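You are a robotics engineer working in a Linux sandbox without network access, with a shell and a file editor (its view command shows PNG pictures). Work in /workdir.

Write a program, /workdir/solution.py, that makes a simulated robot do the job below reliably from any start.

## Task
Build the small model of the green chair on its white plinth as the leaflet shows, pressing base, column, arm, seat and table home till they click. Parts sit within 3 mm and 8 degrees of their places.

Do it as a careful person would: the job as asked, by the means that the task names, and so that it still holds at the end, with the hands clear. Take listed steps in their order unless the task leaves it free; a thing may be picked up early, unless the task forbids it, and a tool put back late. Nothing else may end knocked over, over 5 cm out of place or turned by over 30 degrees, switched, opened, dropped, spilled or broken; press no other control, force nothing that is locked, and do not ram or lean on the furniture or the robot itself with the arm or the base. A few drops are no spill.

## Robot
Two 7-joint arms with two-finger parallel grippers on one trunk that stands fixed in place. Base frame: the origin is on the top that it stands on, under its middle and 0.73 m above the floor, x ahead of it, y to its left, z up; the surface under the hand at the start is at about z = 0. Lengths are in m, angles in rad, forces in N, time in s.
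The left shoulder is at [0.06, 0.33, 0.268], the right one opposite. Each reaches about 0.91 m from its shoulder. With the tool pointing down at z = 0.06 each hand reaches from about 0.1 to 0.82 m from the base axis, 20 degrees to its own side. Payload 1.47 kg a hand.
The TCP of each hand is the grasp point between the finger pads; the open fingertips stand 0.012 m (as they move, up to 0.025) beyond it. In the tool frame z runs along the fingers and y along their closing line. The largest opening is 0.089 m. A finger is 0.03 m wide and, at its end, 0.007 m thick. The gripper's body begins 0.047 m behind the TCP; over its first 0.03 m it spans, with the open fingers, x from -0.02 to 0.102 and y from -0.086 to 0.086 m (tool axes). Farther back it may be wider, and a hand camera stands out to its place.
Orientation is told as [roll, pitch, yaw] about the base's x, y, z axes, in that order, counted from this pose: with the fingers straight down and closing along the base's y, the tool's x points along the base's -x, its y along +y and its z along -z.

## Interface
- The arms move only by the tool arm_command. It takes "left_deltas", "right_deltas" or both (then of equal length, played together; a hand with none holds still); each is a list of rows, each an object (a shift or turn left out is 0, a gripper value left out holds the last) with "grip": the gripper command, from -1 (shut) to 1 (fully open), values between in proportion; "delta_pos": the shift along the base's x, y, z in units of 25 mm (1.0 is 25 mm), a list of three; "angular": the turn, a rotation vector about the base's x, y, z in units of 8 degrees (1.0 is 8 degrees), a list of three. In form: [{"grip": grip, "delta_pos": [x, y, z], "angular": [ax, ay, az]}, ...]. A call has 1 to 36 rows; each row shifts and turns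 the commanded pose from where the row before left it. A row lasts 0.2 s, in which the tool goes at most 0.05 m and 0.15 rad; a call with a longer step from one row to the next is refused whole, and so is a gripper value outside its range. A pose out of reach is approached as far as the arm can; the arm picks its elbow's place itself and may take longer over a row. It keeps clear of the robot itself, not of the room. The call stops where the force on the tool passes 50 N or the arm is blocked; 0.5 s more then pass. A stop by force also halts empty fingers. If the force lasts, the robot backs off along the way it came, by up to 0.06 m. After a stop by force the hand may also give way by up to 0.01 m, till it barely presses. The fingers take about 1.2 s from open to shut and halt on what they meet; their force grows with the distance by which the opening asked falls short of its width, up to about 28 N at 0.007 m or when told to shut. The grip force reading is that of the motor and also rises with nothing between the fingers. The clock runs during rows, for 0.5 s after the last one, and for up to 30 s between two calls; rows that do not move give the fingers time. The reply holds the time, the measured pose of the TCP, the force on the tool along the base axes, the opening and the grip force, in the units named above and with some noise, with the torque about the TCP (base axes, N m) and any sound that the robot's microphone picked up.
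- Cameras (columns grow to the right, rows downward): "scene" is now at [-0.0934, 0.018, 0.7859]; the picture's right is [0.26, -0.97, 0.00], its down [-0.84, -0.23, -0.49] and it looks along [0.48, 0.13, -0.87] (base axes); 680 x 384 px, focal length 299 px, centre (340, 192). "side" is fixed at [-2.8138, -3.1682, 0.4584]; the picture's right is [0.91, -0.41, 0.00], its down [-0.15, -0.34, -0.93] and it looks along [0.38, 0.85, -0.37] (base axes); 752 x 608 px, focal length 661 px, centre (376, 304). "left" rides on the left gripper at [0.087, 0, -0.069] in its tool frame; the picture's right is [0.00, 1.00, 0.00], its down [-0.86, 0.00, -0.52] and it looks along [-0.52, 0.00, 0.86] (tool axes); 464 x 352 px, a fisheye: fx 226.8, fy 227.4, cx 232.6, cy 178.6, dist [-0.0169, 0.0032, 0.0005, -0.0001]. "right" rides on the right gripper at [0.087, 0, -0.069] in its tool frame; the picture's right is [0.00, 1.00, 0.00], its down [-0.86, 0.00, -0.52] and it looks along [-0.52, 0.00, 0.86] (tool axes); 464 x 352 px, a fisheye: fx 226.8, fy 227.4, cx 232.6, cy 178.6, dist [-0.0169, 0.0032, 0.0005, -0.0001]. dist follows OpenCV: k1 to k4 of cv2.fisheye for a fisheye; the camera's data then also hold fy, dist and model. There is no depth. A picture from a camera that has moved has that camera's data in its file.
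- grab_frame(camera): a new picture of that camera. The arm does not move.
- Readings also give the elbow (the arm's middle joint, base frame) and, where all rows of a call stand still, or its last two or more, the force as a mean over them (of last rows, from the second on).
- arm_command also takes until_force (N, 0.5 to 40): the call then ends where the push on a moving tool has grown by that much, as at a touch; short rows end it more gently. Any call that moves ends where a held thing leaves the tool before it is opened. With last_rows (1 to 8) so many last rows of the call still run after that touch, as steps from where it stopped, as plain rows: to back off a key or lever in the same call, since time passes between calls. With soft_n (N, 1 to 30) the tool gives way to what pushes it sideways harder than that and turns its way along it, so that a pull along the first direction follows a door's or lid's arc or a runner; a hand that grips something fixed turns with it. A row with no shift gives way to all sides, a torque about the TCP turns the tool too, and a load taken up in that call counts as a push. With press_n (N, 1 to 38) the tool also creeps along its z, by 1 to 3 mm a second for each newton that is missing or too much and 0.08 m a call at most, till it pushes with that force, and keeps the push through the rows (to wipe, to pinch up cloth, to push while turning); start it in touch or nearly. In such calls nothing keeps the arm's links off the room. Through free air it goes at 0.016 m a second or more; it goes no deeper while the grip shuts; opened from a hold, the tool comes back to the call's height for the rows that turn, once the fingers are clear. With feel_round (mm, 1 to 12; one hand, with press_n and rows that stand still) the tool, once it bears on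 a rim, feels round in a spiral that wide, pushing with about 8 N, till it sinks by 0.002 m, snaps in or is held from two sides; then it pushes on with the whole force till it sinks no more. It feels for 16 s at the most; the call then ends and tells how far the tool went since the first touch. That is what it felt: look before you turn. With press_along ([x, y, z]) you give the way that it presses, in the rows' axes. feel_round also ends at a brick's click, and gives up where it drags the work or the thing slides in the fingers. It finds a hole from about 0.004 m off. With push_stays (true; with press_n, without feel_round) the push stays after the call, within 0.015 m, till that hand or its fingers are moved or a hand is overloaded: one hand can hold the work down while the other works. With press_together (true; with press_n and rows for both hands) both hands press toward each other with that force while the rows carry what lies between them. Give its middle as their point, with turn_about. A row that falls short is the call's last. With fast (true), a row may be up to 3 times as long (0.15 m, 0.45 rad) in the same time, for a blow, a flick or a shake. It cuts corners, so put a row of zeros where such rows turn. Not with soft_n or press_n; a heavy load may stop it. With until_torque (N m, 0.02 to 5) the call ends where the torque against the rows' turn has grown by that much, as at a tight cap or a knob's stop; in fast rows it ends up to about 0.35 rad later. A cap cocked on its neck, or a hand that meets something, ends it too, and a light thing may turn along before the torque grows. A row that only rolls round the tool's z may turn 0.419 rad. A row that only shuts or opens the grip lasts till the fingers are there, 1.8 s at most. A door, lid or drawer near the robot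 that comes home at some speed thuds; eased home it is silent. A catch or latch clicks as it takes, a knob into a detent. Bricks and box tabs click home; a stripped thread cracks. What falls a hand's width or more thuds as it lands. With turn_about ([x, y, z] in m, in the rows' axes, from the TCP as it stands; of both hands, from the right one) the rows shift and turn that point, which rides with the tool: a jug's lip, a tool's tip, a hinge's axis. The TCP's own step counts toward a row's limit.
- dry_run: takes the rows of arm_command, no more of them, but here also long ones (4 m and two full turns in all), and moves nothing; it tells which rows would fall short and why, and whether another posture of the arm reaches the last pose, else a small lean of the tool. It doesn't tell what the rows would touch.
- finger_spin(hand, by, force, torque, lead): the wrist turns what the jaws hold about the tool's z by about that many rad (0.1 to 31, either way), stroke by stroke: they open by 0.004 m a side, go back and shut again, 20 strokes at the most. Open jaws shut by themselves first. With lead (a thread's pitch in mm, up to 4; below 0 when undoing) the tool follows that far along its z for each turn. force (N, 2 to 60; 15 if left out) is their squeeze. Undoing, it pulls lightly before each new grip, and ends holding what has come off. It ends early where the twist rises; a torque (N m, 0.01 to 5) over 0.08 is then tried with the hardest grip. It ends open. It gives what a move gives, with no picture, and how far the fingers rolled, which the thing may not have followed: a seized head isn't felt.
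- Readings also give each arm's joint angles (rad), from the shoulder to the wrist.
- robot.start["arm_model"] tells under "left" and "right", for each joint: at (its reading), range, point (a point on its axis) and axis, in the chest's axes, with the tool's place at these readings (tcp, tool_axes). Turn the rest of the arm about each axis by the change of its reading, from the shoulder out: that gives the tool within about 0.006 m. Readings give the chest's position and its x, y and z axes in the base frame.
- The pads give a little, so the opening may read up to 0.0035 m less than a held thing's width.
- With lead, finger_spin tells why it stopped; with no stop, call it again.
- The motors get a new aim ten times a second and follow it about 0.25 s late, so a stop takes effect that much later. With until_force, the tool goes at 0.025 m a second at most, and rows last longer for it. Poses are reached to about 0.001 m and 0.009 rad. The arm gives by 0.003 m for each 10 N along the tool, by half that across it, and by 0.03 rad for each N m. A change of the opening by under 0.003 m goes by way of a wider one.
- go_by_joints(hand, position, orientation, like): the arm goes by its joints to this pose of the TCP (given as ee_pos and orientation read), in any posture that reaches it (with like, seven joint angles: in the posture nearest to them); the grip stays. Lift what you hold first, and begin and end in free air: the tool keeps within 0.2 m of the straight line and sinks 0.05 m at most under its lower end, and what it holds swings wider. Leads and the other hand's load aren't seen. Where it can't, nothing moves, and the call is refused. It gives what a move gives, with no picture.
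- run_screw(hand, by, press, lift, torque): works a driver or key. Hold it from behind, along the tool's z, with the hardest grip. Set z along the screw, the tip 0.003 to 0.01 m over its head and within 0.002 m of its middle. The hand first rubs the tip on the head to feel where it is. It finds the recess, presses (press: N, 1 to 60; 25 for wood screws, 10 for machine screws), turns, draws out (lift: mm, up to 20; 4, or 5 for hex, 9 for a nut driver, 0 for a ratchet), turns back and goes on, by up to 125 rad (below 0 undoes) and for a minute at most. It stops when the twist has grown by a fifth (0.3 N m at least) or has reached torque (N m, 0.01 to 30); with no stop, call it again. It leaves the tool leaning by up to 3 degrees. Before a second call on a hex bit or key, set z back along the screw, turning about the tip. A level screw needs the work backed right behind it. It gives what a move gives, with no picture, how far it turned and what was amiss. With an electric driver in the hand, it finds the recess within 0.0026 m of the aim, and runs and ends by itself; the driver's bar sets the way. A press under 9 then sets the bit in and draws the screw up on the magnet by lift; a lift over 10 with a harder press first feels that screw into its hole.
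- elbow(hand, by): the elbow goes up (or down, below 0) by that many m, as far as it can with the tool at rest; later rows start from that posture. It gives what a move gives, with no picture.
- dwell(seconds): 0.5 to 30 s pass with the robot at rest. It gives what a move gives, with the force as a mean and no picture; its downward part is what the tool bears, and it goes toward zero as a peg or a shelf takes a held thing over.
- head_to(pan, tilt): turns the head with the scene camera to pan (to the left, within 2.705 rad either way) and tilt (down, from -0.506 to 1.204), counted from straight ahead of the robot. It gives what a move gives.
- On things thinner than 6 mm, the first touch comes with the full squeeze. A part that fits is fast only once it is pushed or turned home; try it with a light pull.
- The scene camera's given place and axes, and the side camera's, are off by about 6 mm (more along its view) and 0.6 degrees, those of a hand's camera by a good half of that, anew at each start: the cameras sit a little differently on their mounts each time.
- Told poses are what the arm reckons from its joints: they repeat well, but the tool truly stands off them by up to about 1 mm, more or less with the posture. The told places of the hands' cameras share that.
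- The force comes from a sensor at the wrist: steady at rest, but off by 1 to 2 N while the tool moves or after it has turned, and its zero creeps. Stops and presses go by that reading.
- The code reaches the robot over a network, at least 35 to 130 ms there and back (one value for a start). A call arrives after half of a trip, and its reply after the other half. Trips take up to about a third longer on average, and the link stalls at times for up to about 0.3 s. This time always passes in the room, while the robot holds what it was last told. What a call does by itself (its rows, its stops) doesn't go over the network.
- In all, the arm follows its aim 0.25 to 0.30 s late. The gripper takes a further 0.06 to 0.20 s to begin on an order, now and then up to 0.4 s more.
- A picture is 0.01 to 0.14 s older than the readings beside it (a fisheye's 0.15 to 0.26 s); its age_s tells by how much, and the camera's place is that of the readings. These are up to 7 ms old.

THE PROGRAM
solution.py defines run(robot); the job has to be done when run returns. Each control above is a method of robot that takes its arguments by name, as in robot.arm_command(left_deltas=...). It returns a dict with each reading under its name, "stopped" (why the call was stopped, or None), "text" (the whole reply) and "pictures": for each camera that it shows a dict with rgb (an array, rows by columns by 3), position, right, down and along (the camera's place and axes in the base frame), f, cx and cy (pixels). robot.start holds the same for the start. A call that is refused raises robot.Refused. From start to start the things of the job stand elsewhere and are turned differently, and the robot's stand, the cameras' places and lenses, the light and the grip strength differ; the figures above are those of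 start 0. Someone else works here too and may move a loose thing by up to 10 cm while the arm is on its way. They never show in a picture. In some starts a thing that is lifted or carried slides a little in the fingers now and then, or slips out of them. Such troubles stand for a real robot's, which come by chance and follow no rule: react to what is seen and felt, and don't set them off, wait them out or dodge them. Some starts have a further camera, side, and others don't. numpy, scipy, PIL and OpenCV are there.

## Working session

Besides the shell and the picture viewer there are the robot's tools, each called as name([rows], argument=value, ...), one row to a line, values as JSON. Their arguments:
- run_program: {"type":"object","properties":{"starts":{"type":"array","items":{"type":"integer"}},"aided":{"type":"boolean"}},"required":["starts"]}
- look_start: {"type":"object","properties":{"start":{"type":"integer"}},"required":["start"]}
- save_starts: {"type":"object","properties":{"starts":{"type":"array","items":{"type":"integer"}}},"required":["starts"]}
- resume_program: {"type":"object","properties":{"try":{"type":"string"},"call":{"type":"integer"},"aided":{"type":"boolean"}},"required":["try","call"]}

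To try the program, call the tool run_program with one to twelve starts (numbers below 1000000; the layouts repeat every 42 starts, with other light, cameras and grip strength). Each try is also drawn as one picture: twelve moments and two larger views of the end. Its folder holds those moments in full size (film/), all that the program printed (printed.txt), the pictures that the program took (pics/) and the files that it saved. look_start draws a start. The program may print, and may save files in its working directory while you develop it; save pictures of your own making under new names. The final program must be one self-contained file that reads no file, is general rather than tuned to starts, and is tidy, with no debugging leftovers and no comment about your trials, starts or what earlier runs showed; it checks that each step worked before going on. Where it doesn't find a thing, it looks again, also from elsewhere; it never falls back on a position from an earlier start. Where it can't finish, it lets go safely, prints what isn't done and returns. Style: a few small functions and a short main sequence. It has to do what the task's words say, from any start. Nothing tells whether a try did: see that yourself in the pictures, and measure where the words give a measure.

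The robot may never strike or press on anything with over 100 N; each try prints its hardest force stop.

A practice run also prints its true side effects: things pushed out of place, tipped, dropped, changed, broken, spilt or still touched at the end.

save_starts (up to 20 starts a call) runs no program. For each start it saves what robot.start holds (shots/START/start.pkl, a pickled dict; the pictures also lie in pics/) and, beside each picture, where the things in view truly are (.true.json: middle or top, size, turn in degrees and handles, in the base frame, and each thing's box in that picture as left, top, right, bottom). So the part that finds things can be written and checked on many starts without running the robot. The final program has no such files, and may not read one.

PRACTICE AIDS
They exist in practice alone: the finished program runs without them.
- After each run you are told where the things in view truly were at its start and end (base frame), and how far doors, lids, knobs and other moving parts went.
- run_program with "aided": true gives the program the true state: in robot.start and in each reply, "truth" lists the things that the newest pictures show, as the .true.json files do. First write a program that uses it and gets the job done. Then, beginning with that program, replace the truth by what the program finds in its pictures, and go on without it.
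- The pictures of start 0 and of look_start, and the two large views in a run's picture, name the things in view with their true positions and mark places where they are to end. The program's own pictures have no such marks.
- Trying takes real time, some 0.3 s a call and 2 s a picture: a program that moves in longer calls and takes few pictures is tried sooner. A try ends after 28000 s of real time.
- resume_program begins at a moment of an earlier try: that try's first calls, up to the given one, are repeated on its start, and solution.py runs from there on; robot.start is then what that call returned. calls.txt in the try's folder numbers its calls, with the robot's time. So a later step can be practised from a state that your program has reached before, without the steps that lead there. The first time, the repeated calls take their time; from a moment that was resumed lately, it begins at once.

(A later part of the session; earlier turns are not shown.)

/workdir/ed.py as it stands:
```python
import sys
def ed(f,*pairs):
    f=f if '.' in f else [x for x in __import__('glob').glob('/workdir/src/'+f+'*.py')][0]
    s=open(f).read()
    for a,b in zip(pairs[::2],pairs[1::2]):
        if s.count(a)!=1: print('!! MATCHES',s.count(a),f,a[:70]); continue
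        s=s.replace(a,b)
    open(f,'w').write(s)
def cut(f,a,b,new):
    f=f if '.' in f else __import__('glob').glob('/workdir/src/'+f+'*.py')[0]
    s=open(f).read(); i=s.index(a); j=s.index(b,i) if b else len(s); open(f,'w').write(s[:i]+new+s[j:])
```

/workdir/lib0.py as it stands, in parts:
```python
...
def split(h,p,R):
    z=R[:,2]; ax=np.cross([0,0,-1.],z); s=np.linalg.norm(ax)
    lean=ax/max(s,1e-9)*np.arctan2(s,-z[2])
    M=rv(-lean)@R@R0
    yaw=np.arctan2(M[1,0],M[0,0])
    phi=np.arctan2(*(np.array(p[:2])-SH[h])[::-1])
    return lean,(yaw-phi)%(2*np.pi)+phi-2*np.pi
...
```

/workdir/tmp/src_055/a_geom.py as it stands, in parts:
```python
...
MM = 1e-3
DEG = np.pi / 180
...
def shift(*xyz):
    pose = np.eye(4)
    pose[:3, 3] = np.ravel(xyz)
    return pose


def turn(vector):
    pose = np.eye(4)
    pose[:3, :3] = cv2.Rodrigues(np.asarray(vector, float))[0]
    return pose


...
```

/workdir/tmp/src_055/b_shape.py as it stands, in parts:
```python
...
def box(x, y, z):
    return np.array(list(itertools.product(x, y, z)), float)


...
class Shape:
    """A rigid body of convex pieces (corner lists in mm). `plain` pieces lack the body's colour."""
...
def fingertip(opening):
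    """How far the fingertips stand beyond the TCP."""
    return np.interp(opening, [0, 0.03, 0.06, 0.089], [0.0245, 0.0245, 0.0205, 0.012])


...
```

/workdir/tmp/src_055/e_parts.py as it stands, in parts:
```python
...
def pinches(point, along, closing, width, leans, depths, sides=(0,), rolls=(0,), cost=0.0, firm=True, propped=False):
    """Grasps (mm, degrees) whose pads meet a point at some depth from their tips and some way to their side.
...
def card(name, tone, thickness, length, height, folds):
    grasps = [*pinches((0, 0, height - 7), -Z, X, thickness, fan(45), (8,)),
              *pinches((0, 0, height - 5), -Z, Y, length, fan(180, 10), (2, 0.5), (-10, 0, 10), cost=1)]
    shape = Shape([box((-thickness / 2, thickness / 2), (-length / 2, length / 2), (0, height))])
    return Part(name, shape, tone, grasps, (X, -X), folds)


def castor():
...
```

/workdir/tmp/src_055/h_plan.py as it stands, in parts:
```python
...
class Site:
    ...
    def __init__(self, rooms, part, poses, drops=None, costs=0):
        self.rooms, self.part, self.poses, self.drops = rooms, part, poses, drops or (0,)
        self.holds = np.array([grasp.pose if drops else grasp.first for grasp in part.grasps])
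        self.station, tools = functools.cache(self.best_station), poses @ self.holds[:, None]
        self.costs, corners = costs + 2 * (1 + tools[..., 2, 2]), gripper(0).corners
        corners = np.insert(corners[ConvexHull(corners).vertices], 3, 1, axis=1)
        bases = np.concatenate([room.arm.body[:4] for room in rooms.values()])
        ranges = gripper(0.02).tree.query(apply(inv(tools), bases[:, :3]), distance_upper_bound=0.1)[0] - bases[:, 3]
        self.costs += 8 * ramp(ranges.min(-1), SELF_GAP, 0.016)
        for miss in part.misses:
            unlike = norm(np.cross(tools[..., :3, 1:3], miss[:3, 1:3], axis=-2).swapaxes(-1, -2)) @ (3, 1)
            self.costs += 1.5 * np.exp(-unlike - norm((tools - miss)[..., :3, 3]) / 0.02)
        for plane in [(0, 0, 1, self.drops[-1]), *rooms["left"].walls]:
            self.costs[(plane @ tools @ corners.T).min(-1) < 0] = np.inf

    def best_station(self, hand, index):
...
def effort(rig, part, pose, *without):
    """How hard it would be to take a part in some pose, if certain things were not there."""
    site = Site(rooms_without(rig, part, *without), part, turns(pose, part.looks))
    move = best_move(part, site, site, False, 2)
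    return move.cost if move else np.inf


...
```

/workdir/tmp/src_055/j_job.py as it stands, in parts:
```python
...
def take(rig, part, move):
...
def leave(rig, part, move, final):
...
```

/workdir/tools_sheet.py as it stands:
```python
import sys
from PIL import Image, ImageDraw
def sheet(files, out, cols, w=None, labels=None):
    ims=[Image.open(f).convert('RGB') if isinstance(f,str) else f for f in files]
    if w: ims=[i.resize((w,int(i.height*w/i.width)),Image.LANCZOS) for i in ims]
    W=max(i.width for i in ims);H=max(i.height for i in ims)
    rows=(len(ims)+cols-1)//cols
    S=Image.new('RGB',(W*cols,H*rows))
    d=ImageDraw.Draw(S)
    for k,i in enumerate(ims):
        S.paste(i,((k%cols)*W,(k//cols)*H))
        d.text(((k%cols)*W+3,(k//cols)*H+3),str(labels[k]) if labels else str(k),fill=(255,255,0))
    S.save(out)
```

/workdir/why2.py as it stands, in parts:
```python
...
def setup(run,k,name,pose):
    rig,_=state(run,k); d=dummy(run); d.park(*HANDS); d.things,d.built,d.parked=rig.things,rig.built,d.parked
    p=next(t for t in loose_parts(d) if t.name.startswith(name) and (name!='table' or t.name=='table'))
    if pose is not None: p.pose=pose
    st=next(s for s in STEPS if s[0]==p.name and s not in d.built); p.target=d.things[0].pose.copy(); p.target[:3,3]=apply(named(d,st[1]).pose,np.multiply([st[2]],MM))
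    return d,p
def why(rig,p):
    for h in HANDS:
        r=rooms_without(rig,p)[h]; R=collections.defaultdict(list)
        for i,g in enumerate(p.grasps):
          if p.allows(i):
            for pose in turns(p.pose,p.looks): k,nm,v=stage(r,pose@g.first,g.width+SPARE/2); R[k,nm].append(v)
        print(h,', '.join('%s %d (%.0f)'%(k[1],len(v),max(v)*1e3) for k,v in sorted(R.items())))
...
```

run_program(starts=[731176,402085,552026,412598,618614,24050,430374])

```text
start 731176: the program ran to its end; ended at 816 s after 494 calls; force stops 0; side effects: none; picture: runs/055_start731176/film.png
truly, at the start (base frame, m): model castor middle [0.434, -0.016, 0.011], turned 57.0 degrees; model castor middle [0.278, 0.186, 0.023], turned -102.0 degrees; model castor middle [0.165, -0.142, 0.011], turned 81.0 degrees; model castor middle [0.238, 0.179, 0.023], turned 77.0 degrees; model castor middle [0.191, 0.075, 0.008], turned 154.0 degrees; model tablet middle [0.262, -0.084, 0.03], turned -86.0 degrees; model bottle middle [0.178, 0.155, 0.023], turned 164.0 degrees; model sign middle [0.214, -0.087, 0.027], turned -86.0 degrees; model star base middle [0.442, -0.131, 0.022], turned -90.0 degrees; model column middle [0.328, 0.404, 0.051], turned -92.0 degrees; model swing arm middle [0.278, 0.329, 0.055], turned 74.0 degrees; model seat middle [0.428, 0.394, 0.07], turned -4.0 degrees; model table middle [0.275, -0.211, 0.027], turned -176.0 degrees; model parts board middle [0.364, 0.333, 0.014], turned -92.0 degrees; leaflet middle [0.635, 0.104, 0.133], turned -90.0 degrees; castor strip middle [0.249, 0.096, 0.007], turned -96.0 degrees
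truly, at the end (base frame, m): model castor middle [0.434, -0.016, 0.011], turned 57.0 degrees; model castor middle [0.278, 0.186, 0.023], turned -102.0 degrees; model castor middle [0.165, -0.142, 0.011], turned 81.0 degrees; model castor middle [0.238, 0.179, 0.023], turned 77.0 degrees; model castor middle [0.191, 0.075, 0.008], turned 154.0 degrees; model tablet middle [0.261, -0.084, 0.03], turned -85.0 degrees; model bottle middle [0.178, 0.155, 0.023], turned 164.0 degrees; model sign middle [0.172, -0.087, 0.002], turned -77.0 degrees; model star base middle [0.442, -0.131, 0.022], turned -90.0 degrees; model column middle [0.328, 0.404, 0.051], turned -92.0 degrees; model swing arm middle [0.278, 0.329, 0.055], turned 74.0 degrees; model seat middle [0.428, 0.394, 0.07], turned -4.0 degrees; model table middle [0.275, -0.211, 0.027], turned -176.0 degrees; lamp post middle [0.434, -0.401, 0.097], turned -90.0 degrees
truly, parts that move: display table bottle holder slides from 0 (shut) to 86 (open) mm: 0 at the start, 0 to 0 on the way, 0 at the end
Trying again, as the sign slipped out of the fingers.
Trying again, as no hand can grasp the sign.
Trying again, as no hand can grasp the sign.
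Trying again, as the sign had to be searched for.
Trying again, as no hand can grasp the sign.
Trying again, as no hand can grasp the sign.
Trying again, as no hand can grasp the sign.
Trying again, as the sign had to be searched for.
Trying again, as no hand can grasp the sign.
Trying again, as no hand can grasp the sign.
Trying again, as no hand can grasp the sign.
Trying again, as the sign had to be searched for.
Trying again, as no hand can grasp the sign.
Trying again, as no hand can grasp the sign.
Trying again, as no hand can grasp the sign.
Stopped, as the sign had to be searched for. Not built in: sign, castor, castor, castor, castor, castor, star base, column, swing arm, seat, table, tablet, bottle

start 402085: the program ran to its end; ended at 1774 s after 921 calls; force stops 0; side effects: none; picture: runs/055_start402085/film.png
truly, at the start (base frame, m): model castor middle [0.174, 0.252, 0.011], turned -69.0 degrees; model castor middle [0.154, 0.003, 0.011], turned -6.0 degrees; model castor middle [0.203, 0.114, 0.011], turned -11.0 degrees; model castor middle [0.174, 0.127, 0.011], turned 3.0 degrees; model castor middle [0.178, -0.078, 0.011], turned 128.0 degrees; model tablet middle [0.276, -0.086, 0.03], turned -90.0 degrees; model bottle middle [0.138, 0.177, 0.023], turned -125.0 degrees; model sign middle [0.228, -0.086, 0.027], turned -90.0 degrees; model star base middle [0.443, -0.157, 0.022], turned -87.0 degrees; model column middle [0.316, 0.426, 0.051], turned -89.0 degrees; model swing arm middle [0.204, 0.245, 0.017], turned -131.0 degrees; model seat middle [0.4, 0.242, 0.069], turned 174.0 degrees; model table middle [0.272, -0.215, 0.027], turned -90.0 degrees; leaflet middle [0.635, 0.104, 0.133], turned -90.0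 degrees; model parts board middle [0.354, 0.357, 0.014], turned -89.0 degrees; castor strip middle [0.239, 0.104, 0.007], turned -90.0 degrees
truly, at the end (base frame, m): model castor middle [0.345, 0.151, 0.027], turned -23.0 degrees; model castor middle [0.433, 0.18, 0.027], turned 74.0 degrees; model tablet middle [0.248, 0.097, 0.219], turned -90.0 degrees; model bottle middle [0.226, 0.16, 0.217], turned 119.0 degrees; model sign middle [0.31, 0.104, 0.031], turned -90.0 degrees; model star base middle [0.411, 0.097, 0.054], turned -162.0 degrees; model swing arm middle [0.37, 0.133, 0.155], turned -90.0 degrees; model seat middle [0.414, 0.104, 0.18], turned -90.0 degrees; model table middle [0.276, 0.112, 0.2], turned -90.0 degrees; lamp post middle [0.434, -0.401, 0.097], turned -90.0 degrees
truly, parts that move: display table bottle holder slides from 0 (shut) to 86 (open) mm: 0 at the start, 0 to 0 on the way, 0 at the end
Trying again, as there is no way to the bottle.
Trying again, as there is no way to the bottle.
The model is built.

start 552026: the program ran to its end; ended at 1538 s after 837 calls; force stops 0; side effects: none; picture: runs/055_start552026/film.png
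truly, at the start (base frame, m): model castor middle [0.272, 0.224, 0.011], turned 119.0 degrees; model castor middle [0.2, 0.15, 0.011], turned 140.0 degrees; model castor middle [0.371, -0.025, 0.011], turned 64.0 degrees; model castor middle [0.195, 0.353, 0.011], turned -46.0 degrees; model castor middle [0.151, 0.137, 0.011], turned -137.0 degrees; model tablet middle [0.276, -0.086, 0.03], turned -90.0 degrees; model bottle middle [0.425, -0.024, 0.023], turned -147.0 degrees; model sign middle [0.228, -0.086, 0.027], turned -90.0 degrees; model star base middle [0.442, -0.131, 0.022], turned -90.0 degrees; model column middle [0.332, 0.445, 0.051], turned -90.0 degrees; model swing arm middle [0.141, 0.008, 0.043], turned -6.0 degrees; model seat middle [0.447, 0.3, 0.072], turned -119.0 degrees; model table middle [0.272, -0.215, 0.027], turned -90.0 degrees; leaflet middle [0.635, 0.104, 0.133], turned -90.0 degrees; model parts board middle [0.369, 0.375, 0.014], turned -90.0 degrees; castor strip middle [0.248, 0.112, 0.007], turned -86.0 degrees
truly, at the end (base frame, m): model castor middle [0.344, 0.151, 0.027], turned -18.0 degrees; model castor middle [0.489, 0.104, 0.027], turned 120.0 degrees; model castor middle [0.434, 0.18, 0.027], turned -70.0 degrees; model tablet middle [0.248, 0.099, 0.219], turned -90.0 degrees; model bottle middle [0.226, 0.16, 0.217], turned 106.0 degrees; model sign middle [0.31, 0.104, 0.031], turned -90.0 degrees; model star base middle [0.411, 0.097, 0.054], turned -162.0 degrees; model swing arm middle [0.37, 0.133, 0.155], turned -90.0 degrees; model seat middle [0.414, 0.104, 0.18], turned -90.0 degrees; model table middle [0.277, 0.112, 0.2], turned -90.0 degrees; lamp post middle [0.434, -0.401, 0.097], turned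 -90.0 degrees
truly, parts that move: display table bottle holder slides from 0 (shut) to 86 (open) mm: 0 at the start, 0 to 0 on the way, 0 at the end
Trying again, as something is in the way to the castor.
The model is built.

start 412598: the program ran to its end; ended at 3877 s after 1958 calls; force stops 0; side effects: none; picture: runs/055_start412598/film.png
truly, at the start (base frame, m): model castor middle [0.27, 0.152, 0.008], turned -93.0 degrees; model castor middle [0.174, 0.1, 0.011], turned 118.0 degrees; model castor middle [0.137, 0.056, 0.011], turned 28.0 degrees; model castor middle [0.284, 0.008, 0.011], turned -118.0 degrees; model castor middle [0.184, -0.004, 0.008], turned 31.0 degrees; model tablet middle [0.276, -0.086, 0.03], turned -90.0 degrees; model bottle middle [0.174, -0.205, 0.023], turned -55.0 degrees; model sign middle [0.228, -0.086, 0.027], turned -90.0 degrees; model star base middle [0.439, -0.153, 0.022], turned -91.0 degrees; model column middle [0.287, 0.422, 0.051], turned -82.0 degrees; model swing arm middle [0.232, 0.279, 0.055], turned 90.0 degrees; model seat middle [0.408, 0.246, 0.07], turned -173.0 degrees; model table middle [0.272, -0.216, 0.027], turned -90.0 degrees; model parts board middle [0.334, 0.358, 0.014], turned -82.0 degrees; leaflet middle [0.634, 0.073, 0.133], turned -90.0 degrees; castor strip middle [0.227, 0.102, 0.007], turned -91.0 degrees
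truly, at the end (base frame, m): model castor middle [0.434, 0.18, 0.027], turned 169.0 degrees; model castor middle [0.489, 0.103, 0.027], turned 113.0 degrees; model castor middle [0.344, 0.058, 0.027], turned 126.0 degrees; model castor middle [0.345, 0.152, 0.027], turned -178.0 degrees; model tablet middle [0.248, 0.099, 0.219], turned -90.0 degrees; model bottle middle [0.227, 0.161, 0.217], turned -111.0 degrees; model sign middle [0.327, 0.104, 0.023], turned -90.0 degrees; model star base middle [0.412, 0.111, 0.054], turned -19.0 degrees; model swing arm middle [0.37, 0.134, 0.155], turned -91.0 degrees; model seat middle [0.414, 0.104, 0.18], turned -91.0 degrees; model table middle [0.277, 0.113, 0.2], turned -90.0 degrees; lamp post middle [0.434, -0.401, 0.097], turned -90.0 degrees
truly, parts that move: display table bottle holder slides from 0 (shut) to 86 (open) mm: 0 at the start, 0 to 0 on the way, 0 at the end
Trying again, as the table slipped out of the fingers.
Trying again, as something is in the way to the table.
Trying again, as the table slipped out of the fingers.
Trying again, as the table had to be searched for.
Trying again, as the tablet had to be searched for.
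Trying again, as the tablet had to be searched for.
Trying again, as no hand can grasp the tablet.
Trying again, as the tablet had to be searched for.
Trying again, as no hand can grasp the sign.
Trying again, as no hand can grasp the sign.
Trying again, as no hand can grasp the sign.
Trying again, as the sign had to be searched for.
Trying again, as no hand can grasp the sign.
Trying again, as no hand can grasp the sign.
Trying again, as no hand can grasp the sign.
Trying again, as the sign had to be searched for.
Trying again, as no hand can grasp the sign.
Trying again, as no hand can grasp the sign.
Trying again, as no hand can grasp the sign.
Trying again, as the sign had to be searched for.
Trying again, as no hand can grasp the sign.
Trying again, as no hand can grasp the sign.
Trying again, as no hand can grasp the sign.
Stopped, as the sign had to be searched for. Not built in: sign

start 618614: the program ran to its end; ended at 1683 s after 933 calls; force stops 0; side effects: none; picture: runs/055_start618614/film.png
truly, at the start (base frame, m): model castor middle [0.188, -0.024, 0.011], turned -143.0 degrees; model castor middle [0.204, 0.133, 0.011], turned 176.0 degrees; model castor middle [0.153, -0.155, 0.011], turned 107.0 degrees; model castor middle [0.153, -0.039, 0.011], turned -172.0 degrees; model castor middle [0.337, 0.225, 0.011], turned 45.0 degrees; model tablet middle [0.276, -0.086, 0.03], turned -90.0 degrees; model bottle middle [0.358, -0.05, 0.009], turned -17.0 degrees; model sign middle [0.228, -0.086, 0.027], turned -90.0 degrees; model star base middle [0.439, -0.147, 0.022], turned -89.0 degrees; model column middle [0.248, 0.444, 0.051], turned -94.0 degrees; model swing arm middle [0.111, 0.2, 0.043], turned 53.0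 degrees; model seat middle [0.347, 0.356, 0.077], turned -94.0 degrees; model table middle [0.272, -0.215, 0.027], turned -90.0 degrees; leaflet middle [0.635, 0.104, 0.133], turned -90.0 degrees; model table rest middle [0.274, -0.168, 0.014], turned -90.0 degrees; board marker middle [0.342, -0.339, 0.071], turned -90.0 degrees
truly, at the end (base frame, m): model castor middle [0.344, 0.151, 0.027], turned -72.0 degrees; model tablet middle [0.248, 0.098, 0.219], turned -90.0 degrees; model bottle middle [0.227, 0.16, 0.217], turned 124.0 degrees; model sign middle [0.31, 0.104, 0.031], turned -90.0 degrees; model star base middle [0.417, 0.104, 0.054], turned -90.0 degrees; model swing arm middle [0.37, 0.133, 0.155], turned -90.0 degrees; model seat middle [0.414, 0.104, 0.18], turned -90.0 degrees; model table middle [0.277, 0.112, 0.2], turned -90.0 degrees; lamp post middle [0.434, -0.401, 0.097], turned -90.0 degrees
truly, parts that move: display table bottle holder slides from 0 (shut) to 86 (open) mm: 0 at the start, 0 to 0 on the way, 0 at the end
Trying again, as the fingers did not close on the column as they should.
Trying again, as the fingers did not close on the column as they should.
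The model is built.

start 24050: the program ran to its end; ended at 1579 s after 862 calls; force stops 0; side effects: none; picture: runs/055_start24050/film.png
truly, at the start (base frame, m): model castor middle [0.226, 0.132, 0.023], turned 43.0 degrees; model castor middle [0.176, 0.05, 0.008], turned -96.0 degrees; model castor middle [0.136, 0.059, 0.011], turned 126.0 degrees; model castor middle [0.15, -0.136, 0.011], turned -149.0 degrees; model castor middle [0.144, 0.128, 0.011], turned -19.0 degrees; model tablet middle [0.276, -0.086, 0.03], turned -90.0 degrees; model bottle middle [0.356, -0.019, 0.023], turned -93.0 degrees; model sign middle [0.228, -0.086, 0.027], turned -90.0 degrees; model star base middle [0.431, -0.131, 0.022], turned -90.0 degrees; model column middle [0.324, 0.419, 0.051], turned -90.0 degrees; model swing arm middle [0.244, 0.272, 0.055], turned 159.0 degrees; model seat middle [0.408, 0.239, 0.065], turned 91.0 degrees; model table middle [0.272, -0.215, 0.027], turned -90.0 degrees; model parts board middle [0.361, 0.349, 0.014], turned -90.0 degrees; model table rest middle [0.274, -0.168, 0.014], turned -90.0 degrees; leaflet middle [0.635, 0.104, 0.133], turned -90.0 degrees
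truly, at the end (base frame, m): model castor middle [0.433, 0.18, 0.027], turned -142.0 degrees; model tablet middle [0.248, 0.099, 0.219], turned -90.0 degrees; model bottle middle [0.226, 0.162, 0.217], turned 120.0 degrees; model sign middle [0.31, 0.105, 0.031], turned -90.0 degrees; model star base middle [0.411, 0.111, 0.054], turned -18.0 degrees; model swing arm middle [0.37, 0.133, 0.155], turned -90.0 degrees; model seat middle [0.414, 0.104, 0.18], turned -90.0 degrees; model table middle [0.276, 0.113, 0.2], turned -90.0 degrees; lamp post middle [0.434, -0.401, 0.097], turned -90.0 degrees
truly, parts that move: display table bottle holder slides from 0 (shut) to 86 (open) mm: 0 at the start, 0 to 0 on the way, 0 at the end
The model is built.

start 430374: the program ran to its end; ended at 1452 s after 795 calls; force stops 0; side effects: none; picture: runs/055_start430374/film.png
truly, at the start (base frame, m): model castor middle [0.177, 0.325, 0.011], turned -102.0 degrees; model castor middle [0.279, 0.225, 0.011], turned 33.0 degrees; model castor middle [0.163, -0.056, 0.011], turned -21.0 degrees; model castor middle [0.239, 0.105, 0.024], turned 111.0 degrees; model castor middle [0.157, 0.253, 0.011], turned -165.0 degrees; model tablet middle [0.276, -0.086, 0.03], turned -90.0 degrees; model bottle middle [0.224, 0.179, 0.035], turned -9.0 degrees; model sign middle [0.228, -0.086, 0.027], turned -90.0 degrees; model star base middle [0.439, -0.163, 0.022], turned -93.0 degrees; model column middle [0.34, 0.443, 0.051], turned -91.0 degrees; model swing arm middle [0.128, 0.104, 0.043], turned -117.0 degrees; model seat middle [0.444, 0.362, 0.077], turned -91.0 degrees; model table middle [0.272, -0.215, 0.027], turned -90.0 degrees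; model parts board middle [0.377, 0.372, 0.014], turned -91.0 degrees; leaflet middle [0.635, 0.104, 0.133], turned -90.0 degrees; castor strip middle [0.239, 0.104, 0.007], turned -90.0 degrees
truly, at the end (base frame, m): model tablet middle [0.248, 0.096, 0.219], turned -90.0 degrees; model bottle middle [0.226, 0.158, 0.217], turned -62.0 degrees; model sign middle [0.31, 0.105, 0.031], turned -90.0 degrees; model star base middle [0.403, 0.109, 0.054], turned 54.0 degrees; model swing arm middle [0.369, 0.133, 0.155], turned -89.0 degrees; model seat middle [0.414, 0.104, 0.18], turned -90.0 degrees; model table middle [0.276, 0.111, 0.2], turned -90.0 degrees; lamp post middle [0.434, -0.401, 0.097], turned -90.0 degrees
truly, parts that move: display table bottle holder slides from 0 (shut) to 86 (open) mm: 0 at the start, 0 to 0 on the way, 0 at the end
The model is built.
```

```bash
cd /workdir; ls runs/055_start731176 runs/055_start731176/pics | head -20; ls runs/055_start731176/pics | wc -l; ls runs/055_start412598/pics | wc -l;  cat runs/055_start731176/pics/$(ls runs/055_start731176/pics | grep json | sed -n 40p) | head -c 700; cat why.py tplan.py | head -70
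```

```text
runs/055_start731176:
calls.txt
film
film.png
pics
printed.txt
solution.py

runs/055_start731176/pics:
000_left.json
000_left.png
000_right.json
000_right.png
000_scene.json
000_scene.png
000_side.json
000_side.png
005_left.json
005_left.png
007_right.json
294
872
{"position": [0.3174, -0.086, 0.1679], "right": [0.0002, -1.0, 0.0002], "down": [-0.667, -0.0, 0.7451], "along": [-0.7451, -0.0003, -0.667], "f": 226.8, "cx": 232.6, "cy": 178.6, "fy": 227.4, "dist": [-0.0169, 0.0032, 0.0005, -0.0001], "model": "fisheye", "age_s": 0.21}# usage: python why.py RUN:part[:n]   which constraint blocks the take
from tplan import *
def stage(r,tool,w):
    c=apply(tool,gripper(w).corners)
    if c[:,2].min()<.0005: return 0,'bench',c[:,2].min()
    if r.wall_gap(c).min()<.0005: return 1,'wall',r.wall_gap(c).min()
    g=r.thing_gaps(tool,w).min(initial=1)
    if g<.0005: return 2,'things',g
    g=r.hand_gap(tool,w)
    if g<.0005: return 3,'robot',g
    Q=r.arm.postures(tool)
    if not len(Q): return 4,'ik',0
    a=r.arm_gap(Q)
    if a.max()<ARM_GAP: return 5,'arm',a.max()
    if not list(r.postures(tool,w)): return 6,'own',max(r.hand_gap(tool,w,q) for q in Q)
    if not working_posture(r,tool,w): return 7,'ends',min(r.hand_gap(e,w) for e in (behind(tool),above(tool)))
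    return 8,'OK',0
if __name__=='__main__':
  for a in sys.argv[1:]:
    run,name,*n=a.split(':'); rig=dummy(run); rig.park(*HANDS); ps=[t for t in rig.things if t.name.startswith(name) and (name!='table' or t.name=='table')]
    p=ps[int(n[0])] if n else ps[0]; order=[s[0] for s in STEPS]
    rig.things=[t for t in rig.things if t.name not in order[:order.index(p.name)]]
    for h in HANDS:
        r=rig.surroundings(h,[p],True); R=collections.defaultdict(list); S=Site({'left':r},p,turns(p.pose,p.looks))
        for i,g in enumerate(p.grasps):
          if np.isfinite(S.costs[i]).any() and p.allows(i):
            for pose in turns(p.pose,p.looks): k,nm,v=stage(r,pose@g.first,g.width+SPARE/2); R[k,nm].append(v)
        print(a,h,', '.join('%s %d (%.0f)'%(k[1],len(v),max(v)*1e3) for k,v in sorted(R.items())))
# offline: plan all steps for surveyed layouts with a kinematic dummy (no pictures)
from off import *
import off
from off import _f
G=off.__dict__; VERBOSE[0]='-v' in sys.argv
def dummy(run):
    rig,_=load(run,[]); rig.reading=dict(rig.reading)
    if os.path.exists(f'runs/{run}/state0.pkl'): rig,_=state(run,0); rig.reading=dict(rig.reading); rig.parked={}
    else:
        *T,rig.walls=pickle.load(open(f'tmp/{run}.found','rb')); fresh=[Thing("plinth", plinth_shape(), "white")]+fixtures()+kit()
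        for name,pose,c in T:
            t=Thing(name,Shape([c],spacing=8),None) if c is not None else fresh.pop([f.name for f in fresh].index(name)); t.pose=pose; t.sure=.8; rig.things.append(t)
        low,high=bench_box(rig,0)
        rig.things.append(Thing("unseen", Shape([box((200, 750), (-300, -20), (0, 190))], spacing=15), None, shift(Y * low[1])))
        rig.model = Thing("model", Shape([box((-300, 125), (-125, 140), (0, 240))]), None, rig.things[0].pose)
    def setq(h,q):
        T=rig.arms[h].pose(q); rig.reading.update({h+'_ee_pos':T[:3,3],h+'_orientation':Rotation.from_matrix(T[:3,:3]*[-1,1,-1]).as_euler('xyz'),h+'_joint angles':q}); rig.aim[h]=T
        for hh,(p,g) in rig.loads.items(): p.pose=rig.pose(hh)@inv(g)
    def swing(h,q): setq(h,q); rig.n+=1; return True
    def slide(h,pose,*a,**k):
        Q=rig.arms[h].postures(pose,0); setq(h,Q[norm(Q-rig.joints(h)).argmin()]); rig.clicks+=1; return False
    def grip(h,w,rest=0): rig.reading[h+'_grip_width']=w or rig.want; return w or rig.want
    def picture(h): return types.SimpleNamespace(eye=(rig.pose(h)@CAMERA)[:3,3])
    rig.swing,rig.slide,rig.grip,rig.picture,rig.n=swing,slide,grip,picture,0
    return rig
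OUT=[]
def locate(rig,part):
    n=len(look(rig,part,3))
    if n<3: OUT.append(f'({n} views)')
def measure_grasp(rig,hand,k):
    n=len(look(rig,rig.loads[hand][0],k,taken=[rig.picture(hand)]))
    if n<2 and k: OUT.append(f'({rig.loads[hand][0].name[:4]} own)')
    return rig.loads[hand][1]
_plan=plan
def plan(rig,part,aside=False,**k):
    t=time.time(); m,f=_plan(rig,part,aside,**k); rig.want=m.grasp.width if m else 0
    if not(m and f and m.cost<2.5 and time.time()-t<8): OUT.append(part.name+('' if f else '*' if aside else '~')+(' %.1f%s %s/%s t%d'%(m.cost,m.hand[0],lean(m.take.tool),lean(m.leave.tool),np.arccos(m.leave.part[2,2])/DEG) if m else ' NONE')+' %ds'%(time.time()-t))
    return m,f
_log=log
def log(*a):
    _log(*a)
    if a[0] in('FAILED','no route'): OUT.append(f'[{a[0]} {a[1]}]')
```

```bash
cd /workdir && cat > pv.py <<'EOF'
# usage: python pv.py RUN idx...  (index into the run's hand pictures) -> tmp/a.png
import sys,glob,numpy as np
from PIL import Image
from tools_sheet import sheet
F=sorted([f for f in glob.glob(f'runs/{sys.argv[1]}/pics/*.png') if f.endswith(('left.png','right.png'))],key=lambda f:(int(f.split('/')[-1].split('_')[0]),f))
ims=[]
for i in sys.argv[2:]:
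    im=np.array(Image.open(F[int(i)]).convert('RGB')).astype(float); print(i,F[int(i)].split('/')[-1],end='; ')
    ims.append(Image.fromarray((255*(im/np.percentile(im,99.5)).clip(0,1)**.8).astype(np.uint8)[::-1,::-1]))
sheet(ims,'tmp/a.png',3); print(len(F))
EOF
python pv.py 055_start731176 32 33 34 35 36 37; sed -n '84,125p' runs/055_start731176/calls.txt | awk '{printf "%s:%s:%s ",$1,$2,$4}'
```

```text
32 131_left.png; 33 135_left.png; 34 138_left.png; 35 145_left.png; 36 148_left.png; 37 151_left.png; 145
84:145.5:go_by_joints 85:147.0:go_by_joints 86:148.0:dwell 87:148.1:grab_frame 88:150.8:go_by_joints 89:151.8:dwell 90:151.8:grab_frame 91:153.7:go_by_joints 92:154.7:dwell 93:154.8:grab_frame 94:160.1:go_by_joints 95:162.9:arm_command 96:165.2:go_by_joints 97:166.6:go_by_joints 98:167.6:dwell 99:167.7:grab_frame 100:170.8:arm_command 101:173.0:arm_command 102:174.4:arm_command 103:177.1:arm_command 104:178.6:go_by_joints 105:180.8:go_by_joints 106:183.8:arm_command 107:186.1:go_by_joints 108:187.6:go_by_joints 109:188.7:dwell 110:188.7:grab_frame 111:192.9:go_by_joints 112:194.0:dwell 113:194.0:grab_frame 114:196.5:go_by_joints 115:197.5:dwell 116:197.7:grab_frame 117:201.2:go_by_joints 118:202.7:go_by_joints 119:205.2:go_by_joints 120:206.8:go_by_joints 121:207.9:dwell 122:207.9:grab_frame 123:211.0:go_by_joints 124:212.1:dwell 125:212.1:grab_frame 
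```

View /workdir/tmp/a.png

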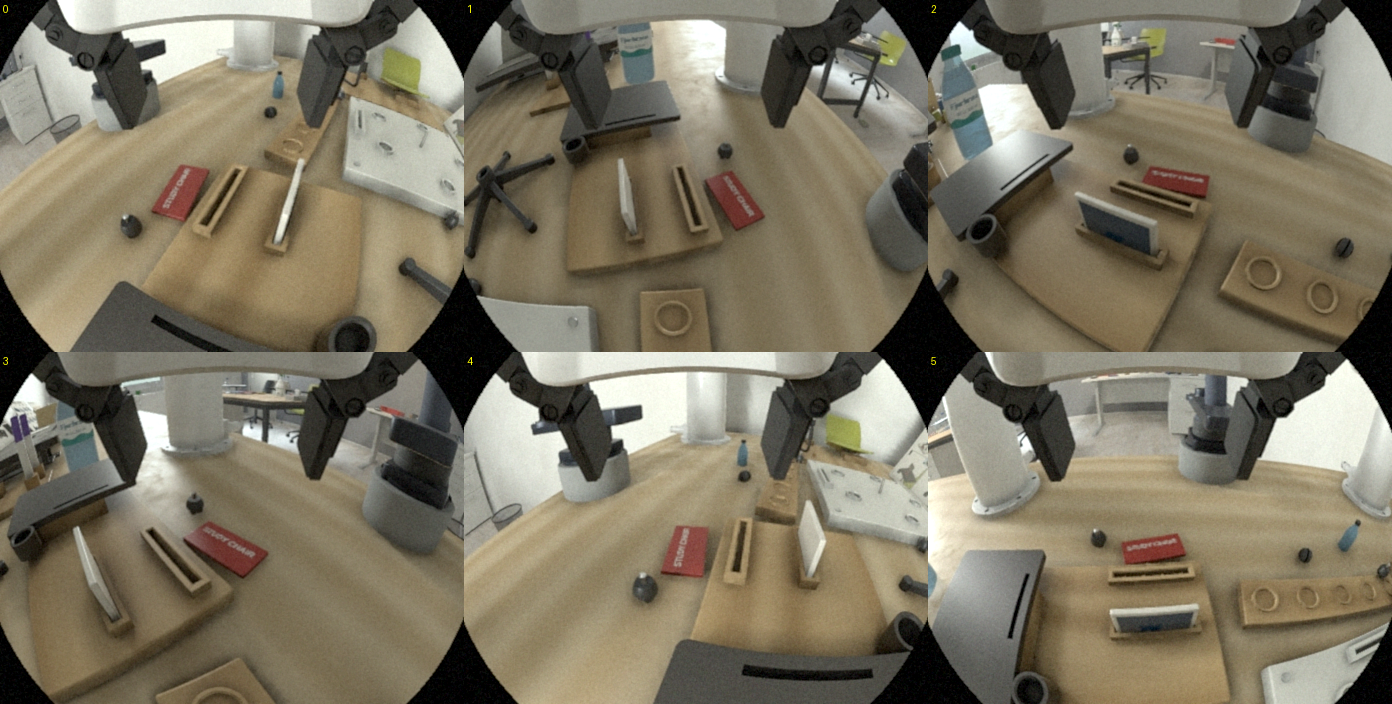

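```bash
cd /workdir && cat > w4.py <<'EOF'
from why2 import *
def flat(x,y,z,yaw,h=15): return shift(np.array([x,y,z])*MM)@turn(Z*yaw*DEG)@turn(-Y*90*DEG)@shift(-Z*h*MM)
if __name__=='__main__':
  for z in (1.8,1.2):
    rig,p=setup('047_start40',0,'sign',flat(172,-87,z,13)); why(rig,p); t=time.time(); print('effort',effort(rig,p,p.pose),time.time()-t)
    t=time.time(); m,f=off.__dict__['plan'](rig,p); print(OUT,time.time()-t)
    if m: say(m.leave.part,m.grasp.pose,m.take.cost,m.leave.cost)
EOF
OMP_NUM_THREADS=1 timeout 500 python w4.py | cut -c1-220 | head -20; cat mc.py; grep -A12 "sign slipped" runs/054_start49/log.txt | grep -E "sign|lower" | cut -c1-200
```

```text
left bench 820 (0), things 8 (0), arm 4 (12), OK 60 (0)
right bench 820 (0), things 8 (0), ends 4 (35), OK 60 (0)
effort inf 0.043120384216308594
['sign~ NONE 1s'] 1.0427749156951904
left bench 828 (0), things 4 (0), arm 4 (12), OK 56 (0)
right bench 828 (0), things 4 (0), ends 4 (35), OK 56 (0)
effort inf 0.02022838592529297
['sign~ NONE 1s', 'sign~ NONE 0s'] 0.8956437110900879
# usage: python mc.py RUN STEP name N [seed] -> dropped poses against obstacles and whether they can be taken
from why2 import *
def samples(rig,p,n,seed=0):
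    R=np.random.default_rng(seed); others=rig.others(p); y0=rig.things[0].pose[1,3]
    downs={'castor':(X,X,-Z),'bottle':(X,),'column':(X,),'tablet':(X,-X),'sign':(X,),'seat':(-Z,-Z,X),'table':(-Z,),'star base':(-Z,),'swing arm':(np.cross(Z,SWING),-np.cross(Z,SWING))}[p.name]
    pts=thinned(p.shape.points,max(4*MM,p.shape.radius/8)); walls=rig.walls+[0,0,0,.003]
    def gap(T):
        q=apply(T,pts); return min([q[:,2].min()+.001,(q@walls[:,:3].T+walls[:,3]).min(),min((norm((q-b)[:,:2])-.064).min() for b in [MAST[0,:3]]+[a.points[0] for a in rig.arms.values()])]+[o.distance(q).min() for o in others if norm(o.middle()-q[0])<o.shape.radius+2.2*p.shape.radius])
    def fall(T):
        while gap(above(T,-.001))>0: T=above(T,-.001)
        return T
    while n:
        T=shift(R.uniform(.15,.55),y0+R.uniform(-.3,.36),.06)@turn(Z*R.uniform(-3.2,3.2))@p.resting(downs[R.integers(len(downs))])
        if gap(T)<0: continue
        T=fall(T); d=turn(Z*R.uniform(-3.2,3.2))[:3,0]*.002
        for _ in range(100):
            if gap(shift(d+Z*.001)@T)<0: break
            T=fall(shift(d)@T)
        else: continue
        z=apply(T,pts)[:,2].min()
        if min(abs(z-l) for l in (0,.012,.016))>.002 or T[0,3]<0.06: continue
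        n-=1; yield T
if __name__=='__main__':
    rig,p=setup(sys.argv[1],int(sys.argv[2]),sys.argv[3],None); C=collections.Counter()
    for T in samples(rig,p,int(sys.argv[4]),int((sys.argv[5:] or [0])[0])):
        p.pose=T; t=time.time(); e=effort(rig,p,T); how='ok'
        if e==np.inf:
            near=[o for o in rig.others(p) if o in loose_parts(rig) and gap_from_above(p.points(),o)<.1]
            how='aside' if any(effort(rig,p,T,o)<9 for o in near) else 'drag' if next(drags(rig,p,9),None) else 'NONE'
        C[how]+=1
        if how=='NONE': say(how,np.round(p.middle()*1e3),T[:3,2].round(1),min(rig.others(p),key=lambda o:o.distance(p.points()).min()).name,'%ds'%(time.time()-t),T); sys.stdout.flush()
    print(sys.argv[3],dict(C))
[ 362 c106 p32] FAILED the sign slipped out of the fingers 
[ 379 c120 p35] sign 0.7153 0.8556 <[228.6, -84.8, 12.0] [-0.0, 0.0, 0.3]> 0.5653 0.9052 <[227.0, -85.1, 11.7] [-0.4, 3.5, 0.3]>
[ 380 c120 p35] move sign True 0.8366 right take 0.9171 15° leave -0.08051 15° -0.002 <[0.0, 4.3, 38.9] [119.3, 119.3, -15.7]> <[309.5, 104.5, 15.5] [0.0, 0.0, -0.1]>
[ 404 c142 p39] lowered [0.385, 0.171, 1.931] [1.2, 0.8, -0.3]
[ 417 c153 p41] sits? sign [0.406, -0.291, 0.199] 0.1433
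```

```bash
cd /workdir && grep -n -A22 "^def fingertip" src/b_shape.py | head -50; cat > e.py <<'EOF'
from ed import *
ed('h','''        for plane in [(0, 0, 1, self.drops[-1]), *rooms["left"].walls]:
            self.costs[(plane @ tools @ corners.T).min(-1) < 0] = np.inf
''','''        shorter = [[fingertip(0) - fingertip(grasp.width)] for grasp in part.grasps]
        for plane in [(0, 0, 1, self.drops[-1]), *rooms["left"].walls]:
            self.costs[(plane @ tools @ corners.T).min(-1) + shorter < 0] = np.inf
''')
EOF
python e.py; OMP_NUM_THREADS=1 timeout 500 python w4.py | cut -c1-220 | head -20
```

```text
104:def fingertip(opening):
105-    """How far the fingertips stand beyond the TCP."""
106-    return np.interp(opening, [0, 0.03, 0.06, 0.089], [0.0245, 0.0245, 0.0205, 0.012])
107-
108-
109-@functools.cache
110-def gripper_shape(opening_mm):
111-    """The gripper without the very tips of its fingers, which may come to touch what a part lies on."""
112-    half, tip = opening_mm / 2, fingertip(opening_mm * MM) / MM - 1.5
113-    knuckle = np.interp(opening_mm, [0, 30, 89], [-36, -44, -62])
114-    finger = [np.r_[box((-15, 15), (half, half + 7), [tip]), box((-15, 15), (half, half + 13), (tip - 42, tip - 12))],
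115-              np.r_[box((-13, 13), (half, half + 13), (tip - 42, -60)),
116-                    box((-9, 9), [min(half + 50, 87)], (knuckle, knuckle - 15))]]
117-    body = [box((-33, 33), (-51, 51), (-110, -45)), lathe([(44, -160), (48, -100)], sides=8),
118-            box((-62, -30), (-20, 20), (-124, -78)),
119-            [(x, y, z) for x, z in [(71, -77), (88, -64), (101, -64), (112, -85), (92, -100), (35, -128), (35, -108)]
120-             for y in (-18, 18)]]
121-    return Shape(finger + [piece * [1, -1, 1] for piece in finger] + body, spacing=8)
122-
123-
124-def gripper(opening):
125-    return gripper_shape(round(opening / MM))
126-
left bench 820 (0), things 8 (0), arm 4 (12), OK 60 (0)
right bench 820 (0), things 8 (0), ends 4 (35), OK 60 (0)
effort 5.64117385786726 0.06548738479614258
['sign~ 45.0l 0°/0° t89 14s'] 14.699893712997437
<[435.1, -263.0, 1.8] [54.7, -77.4, 54.7]> <[18.5, 0.0, 25.0] [127.3, -0.0, -127.3]> 2.32 1.702
left bench 828 (0), things 4 (0), arm 4 (12), OK 56 (0)
right bench 828 (0), things 4 (0), ends 4 (35), OK 56 (0)
effort 5.832749558950079 0.04632425308227539
['sign~ 45.0l 0°/0° t89 14s', 'sign~ 45.7l 0°/0° t89 13s'] 13.10667371749878
<[180.1, -64.9, 1.8] [11.0, -89.5, 11.0]> <[18.5, 0.0, 25.0] [-0.0, -90.0, -0.0]> 2.416 2.273
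```

```bash
cd /workdir && cat > e.py <<'EOF'
from ed import *
ed('e','''(-10, 0, 10), cost=1)]
    shape = Shape([box((-thickness''','''(-10, 0, 10), cost=1)]
    for side in (1, -1):  # where it lies flat, the pads' corners take it aslant
        grasps += pinches((side * (0.4 - thickness / 2), 0, height - 5), -Z, Y, length, np.multiply((35, 45, 55), side),
                          [0], [14.5 * side], cost=1)
    shape = Shape([box((-thickness''')
EOF
python e.py; cat > w4.py <<'EOF'
from why2 import *
def flat(x,y,z,yaw,h=15,s=1): return shift(np.array([x,y,z])*MM)@turn(Z*yaw*DEG)@turn(-s*Y*90*DEG)@shift(-Z*h*MM)
if __name__=='__main__':
  for k,n,T in [(0,'sign',flat(172,-87,1.8,13)),(0,'sign',flat(172,-87,1.0,13)),(0,'sign',flat(400,-30,1.8,100)),(0,'sign',flat(335,104,17.8,180)),(11,'tablet',flat(172,-87,2,13,17.5)),(11,'tablet',flat(400,-130,2,13,17.5,-1))]:
    rig,p=setup('047_start40',k,n,T); t=time.time(); print('effort',effort(rig,p,p.pose),end=' '); OUT.clear()
    t=time.time(); m,f=off.__dict__['plan'](rig,p); print(OUT,end=' ')
    say(*([m.leave.part,m.take.cost,m.leave.cost,m.leave.drop] if m else []))
EOF
OMP_NUM_THREADS=1 timeout 500 python w4.py | cut -c1-220 | head -20
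```

```text
effort 5.64117385786726 ['sign~ 12.7r 0°/0° t89 3s'] <[560.6, -244.8, 1.8] [-1.1, -90.0, -1.1]> 3.202 1.491 0
effort 5.898266321817451 ['sign~ 12.8r 0°/0° t89 4s'] <[541.9, -282.8, 1.8] [-58.3, -75.6, -58.3]> 3.345 1.54 0
effort 2.4790057408760915 ['sign~ 10.3r 0°/0° t89 3s'] <[592.5, -218.8, 1.8] [6.4, -89.8, 6.4]> 0.5695 1.158 0
effort inf ['sign~ NONE 2s'] 
effort 2.294011101865544 ['tablet 6.9r 20°/70° t0 8s'] <[246.3, 96.7, 201.1] [-0.0, 0.0, -0.1]> 2.352 2.711 0
effort 1.0018045603893246 ['tablet~ 41.6l 0°/0° t89 6s'] <[380.8, -140.8, 2.0] [-0.9, 90.0, 0.9]> 0.0009023 0.5939 0
```

View /workdir/runs/055_start412598/film.png

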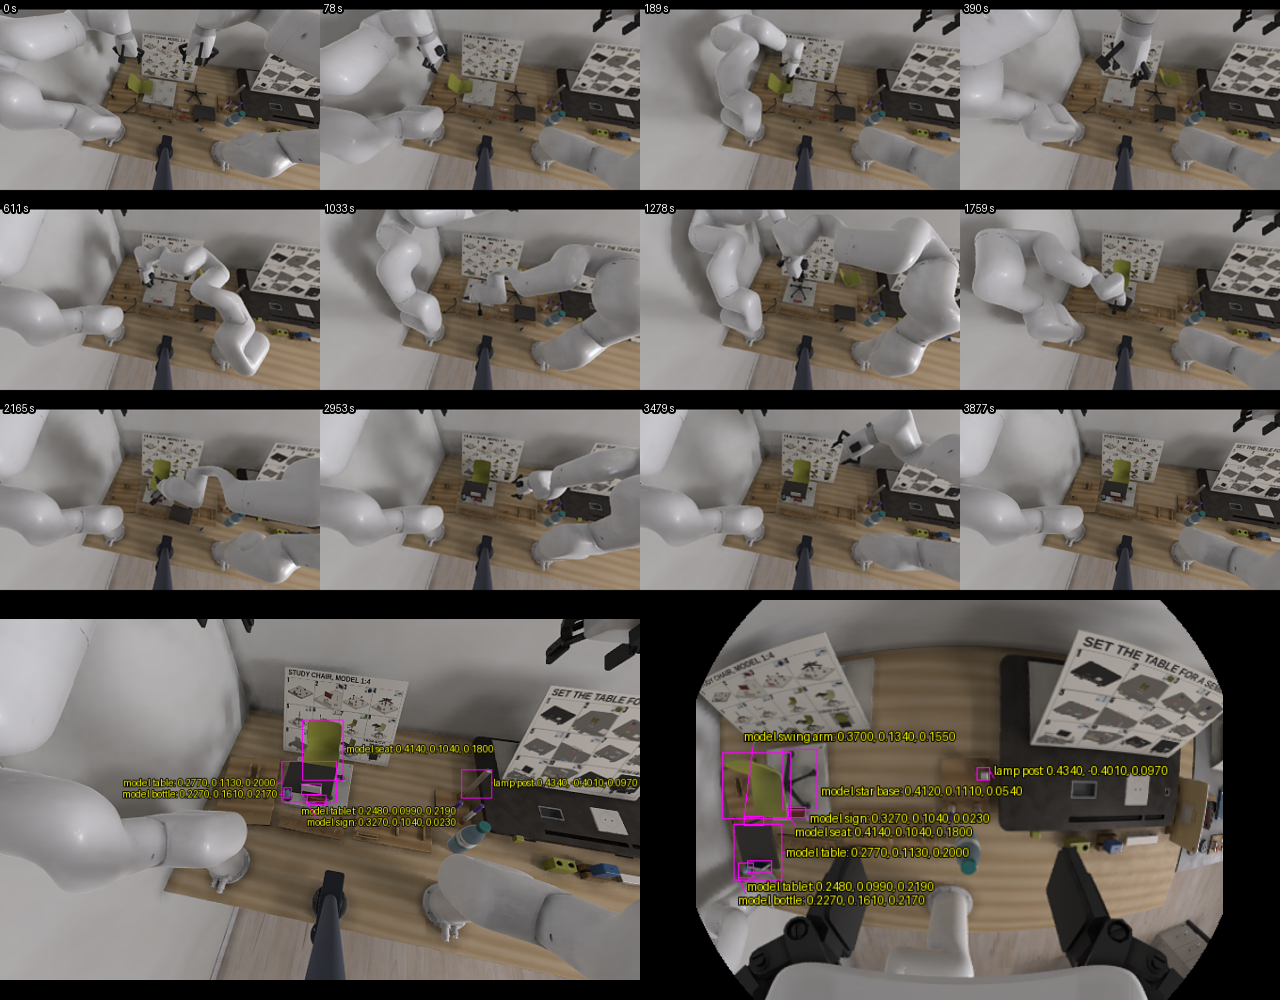

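```bash
cd /workdir && grep grab_frame runs/055_start412598/calls.txt | awk '{ if ($2>1600 && $2<2000) printf "%d:%d ", NR+1, $2 }'; echo; python pv.py 055_start412598 $(grep grab_frame runs/055_start412598/calls.txt | awk '{ if ($2>1740 && $2<1830) printf "%d ", NR+1 }' | cut -d' ' -f1-9)
```

```text
148:1608 149:1613 150:1617 151:1623 152:1631 153:1648 154:1655 155:1662 156:1701 157:1708 158:1712 159:1723 160:1731 161:1735 162:1776 163:1783 164:1788 165:1800 166:1806 167:1813 168:1848 169:1871 170:1878 171:1885 172:1913 173:1940 174:1943 175:1948 176:1951 177:1954 178:1959 179:1962 180:1965 181:1968 182:1971 183:1980 184:1983 185:1989 186:1992 187:1995 188:1998 
162 941_right.png; 163 945_right.png; 164 949_right.png; 165 954_right.png; 166 957_right.png; 167 962_right.png; 434
```

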